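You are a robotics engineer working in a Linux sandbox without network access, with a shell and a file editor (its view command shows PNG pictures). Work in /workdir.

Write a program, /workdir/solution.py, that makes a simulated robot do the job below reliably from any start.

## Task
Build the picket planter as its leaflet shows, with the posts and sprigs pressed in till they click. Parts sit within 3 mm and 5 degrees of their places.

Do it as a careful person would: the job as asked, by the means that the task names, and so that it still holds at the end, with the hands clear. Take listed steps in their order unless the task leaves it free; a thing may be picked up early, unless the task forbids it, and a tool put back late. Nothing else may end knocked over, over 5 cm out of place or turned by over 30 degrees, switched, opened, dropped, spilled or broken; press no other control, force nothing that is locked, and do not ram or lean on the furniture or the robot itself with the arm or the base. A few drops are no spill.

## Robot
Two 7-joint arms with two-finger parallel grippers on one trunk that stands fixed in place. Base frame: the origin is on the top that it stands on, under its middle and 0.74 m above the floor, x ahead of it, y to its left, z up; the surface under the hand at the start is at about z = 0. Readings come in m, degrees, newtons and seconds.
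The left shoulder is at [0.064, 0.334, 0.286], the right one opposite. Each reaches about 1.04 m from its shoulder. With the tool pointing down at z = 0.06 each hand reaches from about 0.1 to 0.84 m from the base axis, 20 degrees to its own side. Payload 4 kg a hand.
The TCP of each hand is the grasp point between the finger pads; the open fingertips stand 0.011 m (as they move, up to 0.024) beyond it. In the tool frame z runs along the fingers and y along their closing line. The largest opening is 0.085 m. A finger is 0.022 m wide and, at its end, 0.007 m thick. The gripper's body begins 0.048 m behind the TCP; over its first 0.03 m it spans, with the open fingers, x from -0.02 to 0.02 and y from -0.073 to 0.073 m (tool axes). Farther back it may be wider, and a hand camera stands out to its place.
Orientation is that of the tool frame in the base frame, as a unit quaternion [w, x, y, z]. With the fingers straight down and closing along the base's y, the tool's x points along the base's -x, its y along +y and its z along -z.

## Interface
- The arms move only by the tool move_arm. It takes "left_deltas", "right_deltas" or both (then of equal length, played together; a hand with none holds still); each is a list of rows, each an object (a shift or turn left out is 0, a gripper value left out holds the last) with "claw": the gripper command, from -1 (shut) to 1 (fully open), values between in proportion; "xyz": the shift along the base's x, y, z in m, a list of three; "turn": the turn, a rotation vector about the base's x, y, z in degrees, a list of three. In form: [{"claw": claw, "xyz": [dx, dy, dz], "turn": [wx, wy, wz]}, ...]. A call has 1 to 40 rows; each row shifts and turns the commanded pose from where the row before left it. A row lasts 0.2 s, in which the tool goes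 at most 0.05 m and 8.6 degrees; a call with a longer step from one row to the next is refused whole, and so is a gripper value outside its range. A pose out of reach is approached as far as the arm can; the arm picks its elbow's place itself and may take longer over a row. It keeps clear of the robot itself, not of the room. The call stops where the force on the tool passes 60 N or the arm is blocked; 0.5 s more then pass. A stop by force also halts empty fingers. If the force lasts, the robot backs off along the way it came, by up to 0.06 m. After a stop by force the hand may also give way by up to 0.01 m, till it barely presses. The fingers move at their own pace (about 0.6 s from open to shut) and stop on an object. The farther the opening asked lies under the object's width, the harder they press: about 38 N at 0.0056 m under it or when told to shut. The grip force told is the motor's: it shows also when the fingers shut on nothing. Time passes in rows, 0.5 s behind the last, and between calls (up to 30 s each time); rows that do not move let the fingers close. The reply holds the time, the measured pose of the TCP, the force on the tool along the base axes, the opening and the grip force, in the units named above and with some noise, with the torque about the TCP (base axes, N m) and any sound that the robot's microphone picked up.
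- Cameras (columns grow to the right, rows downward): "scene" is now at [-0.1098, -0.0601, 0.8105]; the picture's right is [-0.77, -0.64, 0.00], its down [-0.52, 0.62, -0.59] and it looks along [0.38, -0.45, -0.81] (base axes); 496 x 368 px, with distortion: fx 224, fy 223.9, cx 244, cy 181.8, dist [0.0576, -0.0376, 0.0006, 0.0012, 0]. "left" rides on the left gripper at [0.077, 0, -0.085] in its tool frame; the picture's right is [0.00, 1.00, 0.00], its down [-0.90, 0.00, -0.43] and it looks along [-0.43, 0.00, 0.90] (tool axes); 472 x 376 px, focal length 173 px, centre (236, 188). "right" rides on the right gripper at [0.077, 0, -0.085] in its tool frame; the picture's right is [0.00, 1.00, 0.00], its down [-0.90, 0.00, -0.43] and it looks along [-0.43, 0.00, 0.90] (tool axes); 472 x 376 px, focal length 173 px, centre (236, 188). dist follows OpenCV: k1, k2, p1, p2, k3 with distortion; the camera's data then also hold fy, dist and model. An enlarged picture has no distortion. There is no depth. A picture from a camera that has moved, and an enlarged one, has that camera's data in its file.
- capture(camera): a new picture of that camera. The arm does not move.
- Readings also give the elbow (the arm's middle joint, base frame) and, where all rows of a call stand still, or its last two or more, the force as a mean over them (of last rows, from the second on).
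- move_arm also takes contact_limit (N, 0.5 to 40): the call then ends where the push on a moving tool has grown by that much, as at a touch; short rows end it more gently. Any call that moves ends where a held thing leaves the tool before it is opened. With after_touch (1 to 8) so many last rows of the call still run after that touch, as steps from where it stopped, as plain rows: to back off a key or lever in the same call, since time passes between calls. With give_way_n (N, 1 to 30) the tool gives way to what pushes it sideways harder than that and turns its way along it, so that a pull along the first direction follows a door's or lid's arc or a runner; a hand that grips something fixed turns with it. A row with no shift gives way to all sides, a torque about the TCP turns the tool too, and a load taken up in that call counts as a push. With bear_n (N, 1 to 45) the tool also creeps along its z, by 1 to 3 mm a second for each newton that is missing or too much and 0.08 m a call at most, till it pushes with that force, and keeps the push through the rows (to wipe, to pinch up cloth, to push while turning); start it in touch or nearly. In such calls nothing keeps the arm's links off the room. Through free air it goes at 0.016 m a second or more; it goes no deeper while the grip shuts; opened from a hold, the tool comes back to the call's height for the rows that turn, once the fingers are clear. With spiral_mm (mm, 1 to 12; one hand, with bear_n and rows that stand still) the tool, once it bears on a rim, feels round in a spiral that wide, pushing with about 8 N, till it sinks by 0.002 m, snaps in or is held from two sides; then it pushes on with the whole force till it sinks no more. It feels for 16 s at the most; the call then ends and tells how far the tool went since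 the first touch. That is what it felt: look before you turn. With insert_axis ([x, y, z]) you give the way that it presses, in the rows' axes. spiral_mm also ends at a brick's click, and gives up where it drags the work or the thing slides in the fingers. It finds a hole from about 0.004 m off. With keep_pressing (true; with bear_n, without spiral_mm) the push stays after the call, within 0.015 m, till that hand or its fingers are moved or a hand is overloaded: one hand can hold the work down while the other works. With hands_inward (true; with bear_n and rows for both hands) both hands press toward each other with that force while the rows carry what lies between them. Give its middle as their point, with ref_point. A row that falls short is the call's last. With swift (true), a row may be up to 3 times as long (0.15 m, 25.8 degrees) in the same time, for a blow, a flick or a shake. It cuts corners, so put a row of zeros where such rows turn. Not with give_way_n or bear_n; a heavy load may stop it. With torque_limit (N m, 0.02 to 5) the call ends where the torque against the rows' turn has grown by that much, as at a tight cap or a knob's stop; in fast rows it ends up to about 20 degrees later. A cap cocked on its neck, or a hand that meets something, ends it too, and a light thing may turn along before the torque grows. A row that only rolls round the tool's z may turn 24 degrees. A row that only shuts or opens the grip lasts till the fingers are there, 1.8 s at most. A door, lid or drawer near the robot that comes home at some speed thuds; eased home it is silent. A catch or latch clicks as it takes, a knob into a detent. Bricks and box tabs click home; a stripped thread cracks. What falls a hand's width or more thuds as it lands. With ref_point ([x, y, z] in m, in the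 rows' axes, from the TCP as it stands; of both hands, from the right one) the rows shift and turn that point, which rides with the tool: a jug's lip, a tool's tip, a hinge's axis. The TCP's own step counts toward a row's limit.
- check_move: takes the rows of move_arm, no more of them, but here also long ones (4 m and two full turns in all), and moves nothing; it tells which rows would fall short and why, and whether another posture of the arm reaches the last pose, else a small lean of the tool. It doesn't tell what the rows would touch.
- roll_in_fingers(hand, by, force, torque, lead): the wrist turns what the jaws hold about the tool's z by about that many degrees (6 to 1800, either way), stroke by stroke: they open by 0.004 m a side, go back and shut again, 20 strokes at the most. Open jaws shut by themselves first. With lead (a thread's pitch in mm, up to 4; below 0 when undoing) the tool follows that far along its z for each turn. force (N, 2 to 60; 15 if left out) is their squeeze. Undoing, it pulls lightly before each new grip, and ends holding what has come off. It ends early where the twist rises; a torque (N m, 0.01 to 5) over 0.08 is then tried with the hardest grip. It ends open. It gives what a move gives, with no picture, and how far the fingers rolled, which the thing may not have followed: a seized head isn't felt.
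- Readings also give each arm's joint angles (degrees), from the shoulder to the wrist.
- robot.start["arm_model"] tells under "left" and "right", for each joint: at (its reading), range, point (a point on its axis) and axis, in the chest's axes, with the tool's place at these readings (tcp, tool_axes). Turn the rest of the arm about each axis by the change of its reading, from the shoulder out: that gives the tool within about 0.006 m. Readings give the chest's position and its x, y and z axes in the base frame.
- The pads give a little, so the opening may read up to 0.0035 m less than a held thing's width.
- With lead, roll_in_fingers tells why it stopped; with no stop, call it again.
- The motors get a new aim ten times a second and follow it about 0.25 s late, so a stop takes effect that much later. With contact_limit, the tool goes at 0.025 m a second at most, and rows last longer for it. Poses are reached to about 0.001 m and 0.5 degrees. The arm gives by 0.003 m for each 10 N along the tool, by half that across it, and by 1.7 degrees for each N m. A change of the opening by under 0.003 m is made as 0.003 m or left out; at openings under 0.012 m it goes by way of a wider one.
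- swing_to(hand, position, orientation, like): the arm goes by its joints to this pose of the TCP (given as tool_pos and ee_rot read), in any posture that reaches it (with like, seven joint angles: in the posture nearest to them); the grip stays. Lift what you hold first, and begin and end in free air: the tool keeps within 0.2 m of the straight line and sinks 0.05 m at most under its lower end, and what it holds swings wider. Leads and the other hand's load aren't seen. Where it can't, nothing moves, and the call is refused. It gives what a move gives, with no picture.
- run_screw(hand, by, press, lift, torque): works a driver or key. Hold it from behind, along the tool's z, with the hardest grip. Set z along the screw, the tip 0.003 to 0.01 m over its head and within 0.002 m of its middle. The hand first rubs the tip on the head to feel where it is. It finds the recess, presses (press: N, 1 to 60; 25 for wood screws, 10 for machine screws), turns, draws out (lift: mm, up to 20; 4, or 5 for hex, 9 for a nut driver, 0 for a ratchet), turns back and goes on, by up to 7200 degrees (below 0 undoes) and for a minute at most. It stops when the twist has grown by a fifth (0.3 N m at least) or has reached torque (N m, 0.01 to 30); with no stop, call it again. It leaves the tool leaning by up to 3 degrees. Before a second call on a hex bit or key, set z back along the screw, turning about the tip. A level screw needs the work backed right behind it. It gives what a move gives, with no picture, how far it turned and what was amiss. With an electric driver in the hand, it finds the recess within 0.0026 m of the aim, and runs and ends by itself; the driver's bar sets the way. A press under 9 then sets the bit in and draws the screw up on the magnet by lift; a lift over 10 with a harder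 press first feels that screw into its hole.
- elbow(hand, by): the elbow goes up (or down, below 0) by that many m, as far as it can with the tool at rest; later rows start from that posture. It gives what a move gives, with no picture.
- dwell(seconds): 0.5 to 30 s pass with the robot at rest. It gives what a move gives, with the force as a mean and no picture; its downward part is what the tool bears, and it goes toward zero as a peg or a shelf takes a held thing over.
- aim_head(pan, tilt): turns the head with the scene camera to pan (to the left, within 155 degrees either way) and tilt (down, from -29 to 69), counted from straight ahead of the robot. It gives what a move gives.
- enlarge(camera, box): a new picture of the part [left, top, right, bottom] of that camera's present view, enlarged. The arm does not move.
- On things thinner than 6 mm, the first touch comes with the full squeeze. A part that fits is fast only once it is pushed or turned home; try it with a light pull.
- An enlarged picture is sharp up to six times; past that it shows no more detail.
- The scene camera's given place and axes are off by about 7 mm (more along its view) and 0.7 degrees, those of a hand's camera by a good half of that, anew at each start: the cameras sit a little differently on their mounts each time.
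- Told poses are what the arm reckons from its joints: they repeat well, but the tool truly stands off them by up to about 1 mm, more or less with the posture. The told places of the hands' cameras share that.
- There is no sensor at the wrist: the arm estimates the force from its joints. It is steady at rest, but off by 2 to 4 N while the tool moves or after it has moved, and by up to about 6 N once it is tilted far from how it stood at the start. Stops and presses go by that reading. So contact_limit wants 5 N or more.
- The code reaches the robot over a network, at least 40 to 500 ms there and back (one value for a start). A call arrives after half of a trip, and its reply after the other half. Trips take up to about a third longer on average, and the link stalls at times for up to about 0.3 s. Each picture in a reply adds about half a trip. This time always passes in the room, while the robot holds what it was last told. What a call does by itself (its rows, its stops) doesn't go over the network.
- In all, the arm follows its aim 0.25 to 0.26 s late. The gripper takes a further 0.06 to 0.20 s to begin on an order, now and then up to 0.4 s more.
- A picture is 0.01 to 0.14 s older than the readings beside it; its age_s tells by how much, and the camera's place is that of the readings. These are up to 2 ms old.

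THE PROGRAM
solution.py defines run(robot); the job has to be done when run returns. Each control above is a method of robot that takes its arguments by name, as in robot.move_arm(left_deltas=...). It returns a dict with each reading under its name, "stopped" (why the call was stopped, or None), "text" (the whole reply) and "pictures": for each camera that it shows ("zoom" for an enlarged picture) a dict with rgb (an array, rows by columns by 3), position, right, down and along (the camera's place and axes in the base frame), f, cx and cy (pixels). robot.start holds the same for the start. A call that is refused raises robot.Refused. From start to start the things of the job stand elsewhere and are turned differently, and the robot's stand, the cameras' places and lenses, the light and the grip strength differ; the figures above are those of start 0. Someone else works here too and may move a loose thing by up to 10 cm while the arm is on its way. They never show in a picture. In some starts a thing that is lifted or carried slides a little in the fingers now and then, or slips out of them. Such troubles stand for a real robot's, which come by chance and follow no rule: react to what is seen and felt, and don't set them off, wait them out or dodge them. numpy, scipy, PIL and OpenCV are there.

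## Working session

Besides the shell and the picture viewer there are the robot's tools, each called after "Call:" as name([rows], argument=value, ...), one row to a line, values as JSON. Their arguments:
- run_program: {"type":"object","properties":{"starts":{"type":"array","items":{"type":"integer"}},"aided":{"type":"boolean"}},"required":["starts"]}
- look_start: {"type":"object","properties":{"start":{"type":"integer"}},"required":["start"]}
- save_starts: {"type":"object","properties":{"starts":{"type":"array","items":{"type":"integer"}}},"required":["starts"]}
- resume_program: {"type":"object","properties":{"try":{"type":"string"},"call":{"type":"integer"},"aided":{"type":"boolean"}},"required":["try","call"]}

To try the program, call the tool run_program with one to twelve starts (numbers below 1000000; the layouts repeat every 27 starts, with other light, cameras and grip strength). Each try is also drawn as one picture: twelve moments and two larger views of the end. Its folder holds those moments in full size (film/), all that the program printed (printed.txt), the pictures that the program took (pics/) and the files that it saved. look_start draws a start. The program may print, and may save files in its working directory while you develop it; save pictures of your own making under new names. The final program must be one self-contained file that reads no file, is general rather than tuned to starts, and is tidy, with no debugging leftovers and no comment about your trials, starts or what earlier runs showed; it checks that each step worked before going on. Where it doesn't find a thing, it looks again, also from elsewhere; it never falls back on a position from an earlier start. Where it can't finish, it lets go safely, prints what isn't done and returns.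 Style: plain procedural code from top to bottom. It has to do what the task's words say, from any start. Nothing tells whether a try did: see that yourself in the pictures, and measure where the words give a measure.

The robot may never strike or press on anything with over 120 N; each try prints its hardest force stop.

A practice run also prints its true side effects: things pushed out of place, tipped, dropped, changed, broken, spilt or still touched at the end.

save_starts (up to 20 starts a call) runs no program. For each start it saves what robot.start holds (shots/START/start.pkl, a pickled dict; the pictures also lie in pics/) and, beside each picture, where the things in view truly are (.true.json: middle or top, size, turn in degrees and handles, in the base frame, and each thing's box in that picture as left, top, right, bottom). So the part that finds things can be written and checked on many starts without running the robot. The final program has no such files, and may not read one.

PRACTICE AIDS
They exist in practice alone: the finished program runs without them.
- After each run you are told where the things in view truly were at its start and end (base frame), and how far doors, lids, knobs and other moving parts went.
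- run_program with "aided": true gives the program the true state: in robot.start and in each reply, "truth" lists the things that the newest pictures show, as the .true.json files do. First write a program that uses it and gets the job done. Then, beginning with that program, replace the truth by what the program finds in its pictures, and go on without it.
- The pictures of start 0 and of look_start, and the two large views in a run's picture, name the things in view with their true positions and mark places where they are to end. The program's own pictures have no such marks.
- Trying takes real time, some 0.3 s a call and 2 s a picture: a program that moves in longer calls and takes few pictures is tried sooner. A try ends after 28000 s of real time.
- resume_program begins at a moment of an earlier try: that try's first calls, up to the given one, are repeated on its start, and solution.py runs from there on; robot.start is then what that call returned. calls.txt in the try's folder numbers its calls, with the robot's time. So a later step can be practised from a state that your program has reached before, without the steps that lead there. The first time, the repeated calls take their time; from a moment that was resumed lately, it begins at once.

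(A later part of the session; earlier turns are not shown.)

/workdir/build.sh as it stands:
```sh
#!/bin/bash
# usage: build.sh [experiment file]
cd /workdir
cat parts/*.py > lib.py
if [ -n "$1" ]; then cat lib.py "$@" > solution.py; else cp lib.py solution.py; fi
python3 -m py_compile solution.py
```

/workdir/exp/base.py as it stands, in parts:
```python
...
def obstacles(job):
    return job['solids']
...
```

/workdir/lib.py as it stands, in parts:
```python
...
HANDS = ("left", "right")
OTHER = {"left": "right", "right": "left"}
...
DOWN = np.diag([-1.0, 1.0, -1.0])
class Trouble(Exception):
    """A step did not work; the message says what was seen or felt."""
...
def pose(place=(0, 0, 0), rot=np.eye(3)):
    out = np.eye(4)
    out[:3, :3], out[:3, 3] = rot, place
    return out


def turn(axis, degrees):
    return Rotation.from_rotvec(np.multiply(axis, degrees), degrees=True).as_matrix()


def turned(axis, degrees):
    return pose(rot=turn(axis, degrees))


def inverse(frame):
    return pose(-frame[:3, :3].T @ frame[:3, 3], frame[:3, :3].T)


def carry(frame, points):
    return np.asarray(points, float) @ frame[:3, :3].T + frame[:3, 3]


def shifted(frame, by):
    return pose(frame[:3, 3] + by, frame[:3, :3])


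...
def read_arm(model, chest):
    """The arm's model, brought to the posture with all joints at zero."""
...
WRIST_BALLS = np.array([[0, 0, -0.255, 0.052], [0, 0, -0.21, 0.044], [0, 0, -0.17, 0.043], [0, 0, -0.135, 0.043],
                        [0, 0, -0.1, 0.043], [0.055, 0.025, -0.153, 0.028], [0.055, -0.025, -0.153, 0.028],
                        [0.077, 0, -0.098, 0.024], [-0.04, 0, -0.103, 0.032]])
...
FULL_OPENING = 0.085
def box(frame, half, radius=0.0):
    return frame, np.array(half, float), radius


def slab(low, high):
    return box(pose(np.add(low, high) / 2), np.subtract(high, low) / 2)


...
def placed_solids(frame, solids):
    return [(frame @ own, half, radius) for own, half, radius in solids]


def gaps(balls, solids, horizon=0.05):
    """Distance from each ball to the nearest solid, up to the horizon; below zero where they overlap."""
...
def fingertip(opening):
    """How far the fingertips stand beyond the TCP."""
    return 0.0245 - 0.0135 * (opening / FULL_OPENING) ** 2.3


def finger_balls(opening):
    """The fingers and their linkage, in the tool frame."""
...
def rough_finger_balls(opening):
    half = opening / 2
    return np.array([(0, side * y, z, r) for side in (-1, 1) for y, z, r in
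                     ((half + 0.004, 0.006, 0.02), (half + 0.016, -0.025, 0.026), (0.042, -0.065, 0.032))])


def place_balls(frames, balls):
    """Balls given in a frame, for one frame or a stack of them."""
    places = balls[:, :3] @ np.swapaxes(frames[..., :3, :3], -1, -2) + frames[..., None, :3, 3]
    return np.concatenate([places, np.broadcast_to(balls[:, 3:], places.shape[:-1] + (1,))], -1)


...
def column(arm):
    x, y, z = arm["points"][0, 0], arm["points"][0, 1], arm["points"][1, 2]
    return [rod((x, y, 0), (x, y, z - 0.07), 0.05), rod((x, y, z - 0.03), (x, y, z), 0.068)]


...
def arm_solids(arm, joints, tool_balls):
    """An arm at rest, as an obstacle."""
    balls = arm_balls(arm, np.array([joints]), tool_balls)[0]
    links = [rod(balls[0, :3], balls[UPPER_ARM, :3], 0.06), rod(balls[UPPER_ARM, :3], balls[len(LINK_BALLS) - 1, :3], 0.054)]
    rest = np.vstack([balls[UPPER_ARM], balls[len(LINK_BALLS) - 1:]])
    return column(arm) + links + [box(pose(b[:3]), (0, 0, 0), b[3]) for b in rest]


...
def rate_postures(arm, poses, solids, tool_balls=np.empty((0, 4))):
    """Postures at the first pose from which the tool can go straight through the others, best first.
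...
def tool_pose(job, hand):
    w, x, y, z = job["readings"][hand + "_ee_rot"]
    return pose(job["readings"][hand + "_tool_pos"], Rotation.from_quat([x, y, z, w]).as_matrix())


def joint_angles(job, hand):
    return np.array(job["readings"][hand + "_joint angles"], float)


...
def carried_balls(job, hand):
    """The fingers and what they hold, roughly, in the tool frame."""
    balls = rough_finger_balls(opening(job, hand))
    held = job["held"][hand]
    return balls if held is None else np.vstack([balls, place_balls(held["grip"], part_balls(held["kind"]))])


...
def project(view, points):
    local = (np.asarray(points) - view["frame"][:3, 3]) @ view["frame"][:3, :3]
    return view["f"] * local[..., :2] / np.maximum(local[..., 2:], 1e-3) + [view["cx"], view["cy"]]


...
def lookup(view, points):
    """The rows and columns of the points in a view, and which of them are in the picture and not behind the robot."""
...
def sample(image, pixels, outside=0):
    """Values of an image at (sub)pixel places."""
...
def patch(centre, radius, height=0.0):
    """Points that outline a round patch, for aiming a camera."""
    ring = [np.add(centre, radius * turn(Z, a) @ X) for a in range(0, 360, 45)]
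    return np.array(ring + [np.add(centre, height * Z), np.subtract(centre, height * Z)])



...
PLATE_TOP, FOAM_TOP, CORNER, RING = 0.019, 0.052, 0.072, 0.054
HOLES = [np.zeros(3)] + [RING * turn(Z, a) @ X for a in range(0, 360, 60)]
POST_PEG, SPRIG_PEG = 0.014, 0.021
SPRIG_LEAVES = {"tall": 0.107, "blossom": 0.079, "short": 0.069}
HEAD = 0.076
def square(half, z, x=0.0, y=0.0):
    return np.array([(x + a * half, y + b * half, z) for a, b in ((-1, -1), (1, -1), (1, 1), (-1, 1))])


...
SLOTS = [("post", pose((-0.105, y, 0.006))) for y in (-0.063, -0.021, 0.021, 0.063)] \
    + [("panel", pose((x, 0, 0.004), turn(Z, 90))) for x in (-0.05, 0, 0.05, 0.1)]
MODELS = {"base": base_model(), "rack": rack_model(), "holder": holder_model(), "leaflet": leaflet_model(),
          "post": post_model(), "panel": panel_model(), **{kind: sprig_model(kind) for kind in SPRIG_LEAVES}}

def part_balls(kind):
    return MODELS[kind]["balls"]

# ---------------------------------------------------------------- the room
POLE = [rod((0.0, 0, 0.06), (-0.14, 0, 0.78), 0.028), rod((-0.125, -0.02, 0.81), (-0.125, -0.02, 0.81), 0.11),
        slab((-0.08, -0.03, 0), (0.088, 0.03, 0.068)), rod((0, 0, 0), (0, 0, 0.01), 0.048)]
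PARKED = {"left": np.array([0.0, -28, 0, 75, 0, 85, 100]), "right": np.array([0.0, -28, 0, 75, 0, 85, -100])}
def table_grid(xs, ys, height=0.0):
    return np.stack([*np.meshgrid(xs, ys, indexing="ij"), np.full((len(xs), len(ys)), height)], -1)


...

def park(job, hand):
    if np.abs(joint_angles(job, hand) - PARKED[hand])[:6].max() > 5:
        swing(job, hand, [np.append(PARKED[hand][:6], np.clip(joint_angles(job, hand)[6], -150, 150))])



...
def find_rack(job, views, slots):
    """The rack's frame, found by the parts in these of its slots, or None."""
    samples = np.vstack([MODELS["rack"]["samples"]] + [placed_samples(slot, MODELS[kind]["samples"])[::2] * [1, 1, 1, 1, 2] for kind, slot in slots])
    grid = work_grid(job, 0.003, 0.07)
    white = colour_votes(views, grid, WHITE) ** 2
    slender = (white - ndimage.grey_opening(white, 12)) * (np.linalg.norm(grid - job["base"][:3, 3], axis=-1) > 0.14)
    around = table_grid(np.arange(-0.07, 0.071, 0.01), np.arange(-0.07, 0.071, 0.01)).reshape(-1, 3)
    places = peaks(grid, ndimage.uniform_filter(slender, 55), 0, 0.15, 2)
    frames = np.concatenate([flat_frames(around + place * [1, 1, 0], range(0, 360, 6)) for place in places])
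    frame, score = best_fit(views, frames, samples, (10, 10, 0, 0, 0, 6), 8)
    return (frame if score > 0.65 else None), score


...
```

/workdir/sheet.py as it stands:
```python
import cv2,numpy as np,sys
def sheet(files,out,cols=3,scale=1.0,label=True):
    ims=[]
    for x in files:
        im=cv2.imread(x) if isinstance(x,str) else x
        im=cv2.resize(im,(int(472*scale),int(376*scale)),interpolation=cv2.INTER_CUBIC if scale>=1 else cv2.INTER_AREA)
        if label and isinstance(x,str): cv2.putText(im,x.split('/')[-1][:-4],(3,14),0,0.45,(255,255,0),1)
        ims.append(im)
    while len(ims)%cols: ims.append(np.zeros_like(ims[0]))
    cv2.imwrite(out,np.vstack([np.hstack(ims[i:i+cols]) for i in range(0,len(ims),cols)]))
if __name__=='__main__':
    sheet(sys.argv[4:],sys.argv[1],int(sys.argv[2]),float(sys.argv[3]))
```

```bash
cd /workdir && python3 - <<'EOF'
s=open('parts/52_find.py').read()
s=s.replace("    return (frame if score > 0.65 else None), score\n","    return frame if score > 0.65 else None\n")
open('parts/52_find.py','w').write(s)
s=open('parts/30_move.py').read()
s=s.replace('part_balls(held["kind"])','MODELS[held["kind"]]["balls"]')
open('parts/30_move.py','w').write(s)
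s=open('parts/46_shapes.py').read()
s=s[:s.index('\n\ndef part_balls')]
s=s.replace('MODELS = {"base"','''PLACES = [("post", pose(corner)) for corner in square(CORNER, PLATE_TOP - POST_PEG)] \\
    + [("panel", turned(Z, a) @ pose((0, CORNER, PLATE_TOP))) for a in range(0, 360, 90)] \\
    + [(kind, pose(HOLES[k] + (FOAM_TOP - SPRIG_PEG) * Z)) for kind, holes in (("tall", [0]), ("blossom", [1, 4]), ("short", [2, 3, 5, 6])) for k in holes]
MODELS = {"base"''')
open('parts/46_shapes.py','w').write(s)
s=open('parts/50_room.py').read()
s=s.replace('''def park(job, hand):''','''def obstacles(job, spared=None):
    """Everything but the arms, what they hold and the spared part."""
    solids = [slab((-1, -2, -1), (2, 2, 0)), slab((-2, -3, -1), (2, job["edge"] - 0.012, 2)), slab((job["far"] + 0.012, -2, -1), (2, 2, 2))] + POLE
    if job["leaflet"] is None:
        return solids + [slab((-0.1, -2, 0), (2, 2, 0.225)), slab((0.57, -2, 0), (2, 2, 0.3))]
    solids += [slab((0.05, job["border"], 0), (2, 2, 0.11)), slab((0.05, job["border"] + 0.12, 0), (2, 2, 0.18)),
               box(pose((0.52, job["leaflet"][1, 3] + 1.3, 0), turn(Y, 19)) @ pose((0.1, 0, 0.16)), (0.1, 1, 0.2))]
    for name in ("base", "rack", "holder", "leaflet"):
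        if job[name] is not None:
            solids += placed_solids(job[name], MODELS[name]["solids"])
    for part in job["loose"] + built_parts(job):
        if part is not spared:
            solids += placed_solids(part["frame"], MODELS[part["kind"]]["solids"])
    return solids


def built_parts(job):
    return [{"kind": PLACES[k][0], "frame": job["base"] @ PLACES[k][1]} for k in job["built"]]


def park(job, hand):''')
open('parts/50_room.py','w').write(s)
EOF
cat > parts/60_plan.py <<'EOF'


# ---------------------------------------------------------------- planning grasps
# A grasp holds the tool's pose in the part's frame. Only "final" grasps can put a part into the planter.

def grasp_at(pinch, rot, width, depth, cost, zone, final=False, margin=0.012):
    """Fingers that close to `width` round the pinch point, their tips `depth` beyond it."""
    tool = pose(np.subtract(pinch, (fingertip(width) - depth) * rot[:, 2]), rot)
    return {"tool": tool, "pinch": np.array(pinch), "width": width, "open": width + margin, "cost": cost, "zone": zone, "final": final}


def leaning(lean, sideways=0):
    """The tool's axes when it points at the part's foot, leaning about its closing line."""
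    return turn(Y, lean) @ DOWN @ turn(X, sideways)


def lean_cost(lean):
    return (lean / 45) ** 2 + 0.4 * (lean > 0)


def sprig_grasps(kind):
    head, width, depth = SPRIG_LEAVES[kind] + HEAD, 0.031, 0.007
    if kind == "blossom":
        head, width, depth = head + 0.005, 0.029, 0.009
    grasps = []
    for lean, sideways in [(a, 0) for a in range(-120, 121, 12)] + [(a, b) for a in range(-36, 1, 12) for b in (-12, 12)]:
        rot, sine, final = leaning(lean, sideways), np.sin(np.radians(lean)), -48 <= lean <= 0
        cost = 0.7 * lean_cost(lean) + abs(sideways) / 30 if final else 0.2
        grasps.append(grasp_at(head * Z + 0.004 * sine * rot[:, 0], rot, width, depth + 0.003 * abs(sine), cost, "top", final, 0.014))
    for height in sorted({0.048, SPRIG_LEAVES[kind] - 0.021}):
        for lean in (75, 90, 105, 120, 135, 150):
            grasps += [grasp_at(height * Z, leaning(side * lean), 0.006, 0.008, abs(lean - 95) / 150, "low", margin=0.02) for side in (-1, 1)]
    return grasps


def post_grasps():
    grasps = [grasp_at(0.085 * Z, leaning(lean), 0.018, 0.016, lean_cost(lean), "top", True, 0.01) for lean in range(-40, 31, 10)]
    for lean in (60, 75, 90, 105, 120):
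        grasps += [grasp_at(height * Z, leaning(side * angle), 0.018, 0.007, abs(lean - 90) / 100, zone)
                   for side in (-1, 1) for height, zone, angle in ((0.082, "top", lean - 15), (0.03, "low", lean + 15))]
    return grasps


def panel_grasps():
    grasps = [grasp_at((x * np.sign(lean), 0, 0.061), leaning(lean), 0.008, 0.011, lean_cost(lean) + 8 * x, "top", True, 0.012)
              for lean in range(-40, 31, 10) for x in ((0, 0.02, 0.036) if abs(lean) > 15 else (0,))]
    grasps += [grasp_at((0, 0, 0.012), leaning(lean), 0.008, 0.01, 0.1, "low") for lean in (150, 180, 210)]
    for lean in (-25, -12, 0, 12, 25):
        for roll in (0, 180):
            rot = turn(X, lean) @ np.column_stack([Z, X, Y]) @ turn(Z, roll)
            grasps += [grasp_at((0, 0, height), rot, 0.025, 0.0022 - abs(lean) / 9000, 0.1 + abs(lean) / 25, "flat", margin=0.007) for height in (0.036, 0.082)]
    return grasps


def hand_balls(width):
    return np.vstack([WRIST_BALLS, finger_balls(width)])


def clear_of_part(kind, grasp):
    """Whether the open hand stays off the part; the panel's solids don't show the gaps between its pickets."""
    return grasp["zone"] == "flat" or gaps(place_balls(grasp["tool"], hand_balls(grasp["open"])), MODELS[kind]["solids"]).min() > 0.001


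GRASPS = {kind: [grasp for grasp in grasps if clear_of_part(kind, grasp)] for kind, grasps in
          {"post": post_grasps(), "panel": panel_grasps(), **{kind: sprig_grasps(kind) for kind in SPRIG_LEAVES}}.items()}


def backed(tool, distance):
    return shifted(tool, -distance * tool[:3, 2])


def turns_of(kind):
    return np.array([turned(Z, angle) for angle in MODELS[kind]["turns"]])


def parked_solids(job, hand):
    return arm_solids(job["arms"][hand], PARKED[hand], rough_finger_balls(FULL_OPENING))


def best_option(job, hand, tools, width, way_of, solids, costs=0.0, least_gap=0.001):
    """Among the tool poses, the cheapest at which the fingers have room and the arm can go the way that belongs to it."""
    arm = job["arms"][hand]
    span = np.linalg.norm(tools[:, :3, 3] - 0.3095 * tools[:, :3, 2] - arm["points"][1], axis=1)
    stations = np.stack([tools @ pose(-back * Z) for back in (0, 0.015, 0.04)], 1)
    room = gaps(place_balls(stations, hand_balls(width)), solids + column(arm), 0.01).min((1, 2))
    costs = costs + 0.7 * (1 - room / 0.01) ** 2 + 0.2 * np.abs(span - 0.47) / 0.25
    best = None
    for k in [k for k in np.argsort(costs) if room[k] > least_gap and 0.23 < span[k] < 0.74][:8]:
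        if best is not None and costs[k] > best["cost"] - 0.15:
            break
        way = way_of(tools[k])
        joints, merit = rate_postures(arm, way, solids + parked_solids(job, OTHER[hand]))
        if len(joints) and (best is None or costs[k] + 0.8 * (1 - merit[0]) < best["cost"]):
            best = {"hand": hand, "tool": tools[k], "way": way, "cost": costs[k] + 0.8 * (1 - merit[0]), "turn": k}
    return best


def is_upright(part):
    return part["frame"][2, 2] > 0.95


def lift_for(part):
    return 0.11 if part["kind"] in ("post", "panel") else 0.06 if is_upright(part) else 0.09


def pick_option(job, hand, part, grasp, solids):
    tools = part["frame"] @ turns_of(part["kind"]) @ grasp["tool"]
    option = best_option(job, hand, tools, grasp["open"], lambda tool: [backed(tool, 0.07), tool, shifted(tool, lift_for(part) * Z)],
                         solids, 2.5 * tools[:, 2, 1] ** 2)
    return option and dict(option, grasp=grasp)


def hover_shift(job, place):
    """From a part's place to where it is held while the camera looks."""
    kind, frame = PLACES[place]
    if kind in ("post", "panel"):
        return (0.06 if kind == "post" else 0.108) * Z
    return 0.1 * Z + 0.35 * job["base"][:3, :3] @ (frame[:3, 3] * [1, 1, 0])


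def place_option(job, hand, place, grasp, solids, grip=None):
    kind, frame = PLACES[place]
    tools = job["base"] @ frame @ turns_of(kind) @ (grasp["tool"] if grip is None else inverse(grip))
    option = best_option(job, hand, tools, grasp["open"] - 0.005,
                         lambda tool: [shifted(tool, hover_shift(job, place)), shifted(tool, -0.008 * Z), backed(tool, 0.05)], solids)
    return option and dict(option, grasp=grasp)


def hand_gaps(kind, tool, width, grasp):
    """For each turn of the part, the room between a hand that holds it and one that comes for the grasp."""
    holder = place_balls(tool, hand_balls(width + 0.012))
    comer = place_balls(np.stack([turns_of(kind) @ backed(grasp["tool"], back) for back in (0, 0.03)], 1), hand_balls(grasp["open"]))
    comer = comer.reshape(len(comer), -1, 4)
    return np.array([(cdist(balls[:, :3], holder[:, :3]) - balls[:, 3:] - holder[:, 3]).min() for balls in comer])


def can_pass(kind, held, grasp):
    return held["zone"] != grasp["zone"] and hand_gaps(kind, held["tool"], held["width"], grasp).max() > 0.006


def passes_between(kind, start, end):
    """The hands and grasps by which a part gets from one option's hold to another's; None if there is no such chain."""
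    if start["hand"] != end["hand"]:
        return [end] if can_pass(kind, start["grasp"], end["grasp"]) else None
    if start["grasp"] is end["grasp"]:
        return []
    for middle in sorted(GRASPS[kind], key=lambda grasp: grasp["cost"]):
        if can_pass(kind, start["grasp"], middle) and can_pass(kind, middle, end["grasp"]):
            return [{"hand": OTHER[start["hand"]], "grasp": middle}, end]
    return None


def best_route(kind, starts, ends):
    """The cheapest way from one of the holds in `starts` to one in `ends`, as (cost, start, passes, end), or None."""
    routes = []
    for start, end in itertools.product(starts, ends):
        same_hand, same_grasp = start["hand"] == end["hand"], start["grasp"] is end["grasp"]
        extra = 0 if same_hand and same_grasp else (1.8 if same_hand else 1.1) + min(start["grasp"]["cost"], 0.25)
        routes.append((start["cost"] + end["cost"] + end["grasp"]["cost"] + extra, start, end))
    for cost, start, end in sorted(routes, key=lambda route: route[0])[:60]:
        passes = passes_between(kind, start, end)
        if passes is not None:
            return cost, start, passes, end
    return None


def pick_options(job, part):
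    solids = obstacles(job, part)
    grasps = [grasp for grasp in GRASPS[part["kind"]] if grasp["zone"] == "top" or not is_upright(part)]
    return [option for hand in HANDS for grasp in grasps if (option := pick_option(job, hand, part, grasp, solids))]


def place_options(job, place, spared=None):
    solids = obstacles(job, spared)
    grasps = [grasp for grasp in GRASPS[PLACES[place][0]] if grasp["final"]]
    return [option for hand in HANDS for grasp in grasps if (option := place_option(job, hand, place, grasp, solids))]


def plan_pass(job, giver, grasp):
    """A meeting in free air at which the other hand can take the held part with this grasp: the postures of both arms."""
    taker, held, rng = OTHER[giver], job["held"][giver], job["rng"]
    room = hand_gaps(held["kind"], inverse(held["grip"]), held["grasp"]["width"], grasp)
    turns = turns_of(held["kind"])[room > min(0.02, room.max() - 0.002)]
    count = 6000
    frames = np.tile(np.eye(4), (count, 1, 1))
    frames[:, :3, :3] = Rotation.random(count, rng).as_matrix()
    middle = np.clip(job["edge"] + 0.35, -0.22, 0)
    places = rng.uniform((0.3, middle - 0.08, 0.22), (0.45, middle + 0.08, 0.4), (count, 3))
    frames[:, :3, 3] = places - frames[:, :3, :3] @ MODELS[held["kind"]]["middle"]
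    tools = {giver: frames @ inverse(held["grip"]), taker: frames @ turns[rng.integers(len(turns), size=count)] @ grasp["tool"]}
    wrists = {hand: tool[:, :3, 3] - 0.33 * tool[:, :3, 2] for hand, tool in tools.items()}
    costs = places[:, 2] + np.maximum(0, 0.4 - (wrists["left"] - wrists["right"])[:, 1]) * 3
    for hand, wrist in wrists.items():
        span = np.linalg.norm(wrist - job["arms"][hand]["points"][1], axis=1)
        costs += (np.maximum(0, np.abs(span - 0.46) - 0.1) + np.maximum(0, 0.33 - wrist[:, 2]) + np.maximum(0, job["edge"] + 0.12 - wrist[:, 1])) * 6
    costs += np.degrees(Rotation.from_matrix(tools[giver][:, :3, :3] @ tool_pose(job, giver)[:3, :3].T).magnitude()) / 900
    solids, meetings = obstacles(job), []
    for k in np.argsort(costs)[:80]:
        give, take = tools[giver][k], tools[taker][k]
        give_joints, give_merit = rate_postures(job["arms"][giver], [give, backed(give, 0.07)], solids + parked_solids(job, taker), carried_balls(job, giver))
        if len(give_joints):
            best = np.argmin(np.abs(give_joints - joint_angles(job, giver)).sum(1) / 1500 - give_merit)
            giving = arm_solids(job["arms"][giver], give_joints[best], rough_finger_balls(held["grasp"]["open"]))
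            take_joints, take_merit = rate_postures(job["arms"][taker], [backed(take, 0.07), take], solids + giving)
            if len(take_joints):
                meetings.append((costs[k] - give_merit[best] - take_merit[0], give_joints[best], inverse(frames[k]) @ take))
        if len(meetings) == 8:
            break
    if not meetings:
        raise Trouble(f"the hands found no place to pass the {held['kind']}")
    return min(meetings, key=lambda meeting: meeting[0])[1:]
EOF
./build.sh; cat > t_plan.py <<'EOF'
from lib import *
import pickle,sys,time
print({k:len(v) for k,v in GRASPS.items()})
def lean(g): return int(round(np.degrees(np.arctan2(-g['tool'][0,2],-g['tool'][2,2]))))
def load(s):
    D=pickle.load(open(f'v/D{s}.pkl','rb')); job=D['job']; st=pickle.load(open(f'shots/{s}/start.pkl','rb'))
    job.update(edge=job['edge_fine'],readings=dict(st),held={h:None for h in HANDS},rng=np.random.default_rng(0),built=[])
    job['arms']={h:read_arm(st['arm_model'][h],np.array([0,0,0.2858])) for h in HANDS}
    job['border']=job['rack'][1,3]+0.105
    job['loose']=[{'kind':k,'frame':job['rack']@F} for k,F in SLOTS]+[{'kind':k,'frame':F} for k,F in D['sprigs']]
    return job
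def show(o): return '%s%s%d'%(o['hand'][0].upper(),o['grasp']['zone'][0],lean(o['grasp']))
if __name__=='__main__':
  for s in (sys.argv[1:] or (0,1,2,3,6,7,9,13,19,21,23,26)):
    job=load(s); out=[]; t=time.time()
    for place,(kind,F) in enumerate(PLACES):
        ends=place_options(job,place)
        parts=[p for p in job['loose'] if p['kind']==kind]
        part=parts[-1] if kind in('post','panel') else parts[0]
        starts=pick_options(job,part)
        r=best_route(kind,starts,ends)
        if r is None: out.append('%s NONE(%d,%d)'%(kind[:2],len(starts),len(ends)))
        else: out.append('%s %s>%s%s %.1f'%(kind[:2],show(r[1]),''.join(show(p)+'>' for p in r[2][:-1]),show(r[3]) if r[2] else '',r[0]))
        job['loose']=[p for p in job['loose'] if p is not part]; job['built'].append(place)
    print(s,' | '.join(out),'t %.0f'%(time.time()-t),flush=True)
EOF
(python3 t_plan.py 0 1 2 3 6 7 > v/p1.txt &  python3 t_plan.py 9 13 19 21 23 26 > v/p2.txt; wait); cat v/p1.txt v/p2.txt
```

```text
{'post': 28, 'panel': 41, 'tall': 53, 'blossom': 53, 'short': 41}
0 po Rt-10> 0.3 | po Lt-10> 0.3 | po Lt-30> 1.5 | po Rt-30> 0.7 | pa Rt-30> 2.6 | pa Rt-10> 0.9 | pa Lt-10> 0.7 | pa Lt-10> 0.4 | ta Ll-75>Rt0 1.7 | bl Lt-24> 1.0 | bl NONE(0,18) | sh Ll105>Rt-12 2.6 | sh Rt-120>Ll-90>Rt0 2.8 | sh Ll105>Rt-12 1.8 | sh Rl-90>Lt-24 1.8 t 19
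1 po Rt-20> 1.1 | po Rt-30> 1.0 | po Rt-30> 1.6 | po Rt-30> 1.1 | pa Rt-20> 0.8 | pa Rt0> 0.8 | pa Rt-20> 1.8 | pa Rt30> 2.2 | ta Rt-24> 1.3 | bl Rt0> 0.2 | bl Rt108>Ll-90>Rt0 2.2 | sh Rt-120>Ll-90>Rt0 2.4 | sh Rt-36> 1.3 | sh Rt-36> 1.3 | sh Rt-48> 1.6 t 17
2 po Rt-20> 0.7 | po Rt-20> 0.6 | po Rt-30> 1.0 | po Rt-20> 0.5 | pa Rt-10> 0.6 | pa Rt0> 0.5 | pa Rt0> 0.6 | pa Rt-20> 1.1 | ta Rt-48> 1.3 | bl Rt-24> 1.2 | bl Rt-84>Ll-90>Rt0 2.1 | sh NONE(8,13) | sh Rt-48> 1.7 | sh Rt-48> 1.0 | sh Rt-120>Ll-90>Rt-12 2.6 t 20
3 po Rt-10> 0.3 | po Lt-10> 0.3 | po Lt-20> 0.3 | po Rt-30> 0.9 | pa Lt0> 1.3 | pa Rt-10> 0.6 | pa Rt0> 0.5 | pa Lt0> 0.3 | ta Rt-48> 1.8 | bl Rl-75>Lt-12 1.8 | bl Ll90>Rt0 1.8 | sh Rt-48> 1.9 | sh Rt-36> 2.5 | sh NONE(8,15) | sh Rt-36> 1.2 t 22
6 po Lt-10> 0.2 | po Rt0> 0.2 | po Rt0> 0.1 | po Lt0> 0.1 | pa Lt0> 0.3 | pa Lt0> 0.3 | pa Lt0> 0.4 | pa Rt0> 0.1 | ta Rl90>Lt-12 1.3 | bl Ll-105>Rt0 2.2 | bl Ll75>Rt0 1.4 | sh NONE(22,26) | sh NONE(0,26) | sh Rl90>Lt0 1.3 | sh Ll-90>Rt-12 2.2 t 20
7 po Rt0> 0.2 | po Rt0> 0.1 | po Rt-10> 0.2 | po Lt-10> 0.2 | pa Lt0> 0.3 | pa Rt0> 0.4 | pa Rt0> 0.3 | pa Rt0> 0.1 | ta Rl90>Lt-12 1.3 | bl Lt-36> 0.6 | bl Rt-48> 1.2 | sh Lt-36> 0.7 | sh Ll-90>Rt0 2.1 | sh Ll75>Rt0 2.4 | sh Rl-90>Lt-12 1.4 t 21
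{'post': 28, 'panel': 41, 'tall': 53, 'blossom': 53, 'short': 41}
9 po Rt-10> 0.2 | po Rt0> 0.1 | po Rt0> 0.2 | po Lt-10> 0.2 | pa Lt0> 0.3 | pa Rt-10> 0.6 | pa Rt0> 0.4 | pa Rt0> 0.1 | ta Rt-48> 1.1 | bl Rl105>Lt0 1.6 | bl Rl75>Lt0 1.8 | sh Lt-12> 0.2 | sh Rl-90>Lt-12 1.4 | sh Lt-36> 1.4 | sh Rt-120>Ll-90>Rt-12 2.3 t 20
13 po Lt-10> 0.2 | po Rt-10> 0.1 | po Rt-10> 0.2 | po Lt-10> 0.2 | pa Lt0> 0.3 | pa Lt0> 0.3 | pa Lt0> 0.3 | pa Rt-10> 0.2 | ta Rl75>Lt0 1.3 | bl Lt-108>Rl-90>Lt0 3.6 | bl Ll105>Rt0 1.9 | sh Rl75>Lt0 1.8 | sh Rl90>Lt0 1.3 | sh Rl75>Lt0 1.4 | sh Rl75>Lt-12 1.5 t 20
19 po Rt0> 0.3 | po Lt-10> 0.3 | po Rt-30> 1.6 | po Rt-30> 0.8 | pa Rt-30> 2.1 | pa Rt-10> 1.0 | pa Lt-10> 0.7 | pa Lt-10> 0.4 | ta Rt-12> 0.2 | bl NONE(0,25) | bl Lt-24> 1.6 | sh Rt-120>Ll-90>Rt-12 3.5 | sh Ll75>Rt0 2.3 | sh Rt-120>Ll-90>Rt-12 2.2 | sh NONE(0,22) t 19
21 po Rt-10> 0.2 | po Rt-10> 0.3 | po Lt-10> 0.2 | po Rt-30> 1.2 | pa Lt-10> 1.4 | pa Rt-20> 0.8 | pa Rt0> 0.5 | pa Lt0> 0.3 | ta Rt-84>Ll-90>Rt0 2.4 | bl Rl90>Lt-12 1.4 | bl Rt-24> 1.1 | sh Rt-36> 2.2 | sh Rt-120>Ll-90>Rt-12 2.8 | sh Rt-96>Ll-90>Rt-12 2.6 | sh Rt-36> 0.8 t 21
23 po Rt-20> 1.0 | po Rt-10> 0.3 | po Lt-10> 0.2 | po Lt-20> 0.6 | pa Lt0> 0.5 | pa Lt0> 1.2 | pa Rt-10> 0.6 | pa Rt0> 0.3 | ta Rl-90>Lt-24 1.5 | bl Rt-12> 0.2 | bl Rt-24> 1.3 | sh Rt-12> 0.2 | sh Rl-90>Lt-12 1.5 | sh Rt-24> 1.5 | sh Rt-96>Ll-90>Rt-12 2.3 t 22
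26 po Rt0> 0.3 | po Rt-10> 0.2 | po Lt-10> 0.2 | po Rt-20> 0.5 | pa Lt0> 0.6 | pa Rt-10> 0.5 | pa Rt0> 0.5 | pa Lt0> 0.2 | ta NONE(0,22) | bl Rt96>Ll-90>Rt0 2.5 | bl NONE(0,18) | sh Rt-24> 1.2 | sh Rt-48> 1.6 | sh Rl-105>Lt-12 2.6 | sh Rl-90>Lt-12 1.8 t 22
```

```bash
cd /workdir && cat > t_none.py <<'EOF'
from t_plan import *
from sheet import sheet
ims=[]
for s in (0,2,3,6,19,26):
    job=load(s); job['built']=list(range(8)); job['loose']=job['loose'][8:]
    for part in job['loose']:
        o=pick_options(job,part)
        if len(o)>9: continue
        k=part['kind']; F=part['frame']; solids=obstacles(job,part); res=[]
        for g in GRASPS[k]:
            tools=F@turns_of(k)@g['tool']
            st=np.stack([tools @ pose(-back * Z) for back in (0, 0.015, 0.04)], 1)
            room=gaps(place_balls(st,hand_balls(g['open'])),solids+column(job['arms']['right']),0.01).min((1,2))
            res.append((round(room.max()*1000,1),g['zone'],lean(g),round(float(tools[room.argmax(),2,1]),2)))
        print(s,k,'tip',F[:3,3].round(3),'head',sprig_marks(k,F)[1].round(3),'edge %.3f'%job['edge'],[show(x) for x in o],[tuple(map(lambda v: float(v) if not isinstance(v,str) else v,r)) for r in sorted(res)[::-1][:4]])
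        D=pickle.load(open(f'v/D{s}.pkl','rb')); c=carry(F,[0,0,0.09])
        v=max(D['survey'],key=lambda v:lookup(v,patch(c,0.1))[2].sum()-np.linalg.norm(v['frame'][:2,3]-c[:2]))
        im=sample(v['rgb'],project(v,table_grid(c[0]-np.arange(-188,188)*0.0009,c[1]-np.arange(-236,236)*0.0009,0.02)))[:,:,::-1].copy()
        cv2.putText(im,f'{s} {k} {len(o)}',(5,20),0,0.7,(255,255,0),2); ims.append(im)
sheet(ims,'v/a.png',4,0.9)
EOF
python3 t_none.py
```

```text
{'post': 28, 'panel': 41, 'tall': 53, 'blossom': 53, 'short': 41}Traceback (most recent call last):
  File "/workdir/t_none.py", line 15, in <module>
    print(s,k,'tip',F[:3,3].round(3),'head',sprig_marks(k,F)[1].round(3),'edge %.3f'%job['edge'],[show(x) for x in o],[tuple(map(lambda v: float(v) if not isinstance(v,str) else v,r)) for r in sorted(res)[::-1][:4]])
                                            ^^^^^^^^^^^
NameError: name 'sprig_marks' is not defined. Did you mean: 'sprig_model'?
```

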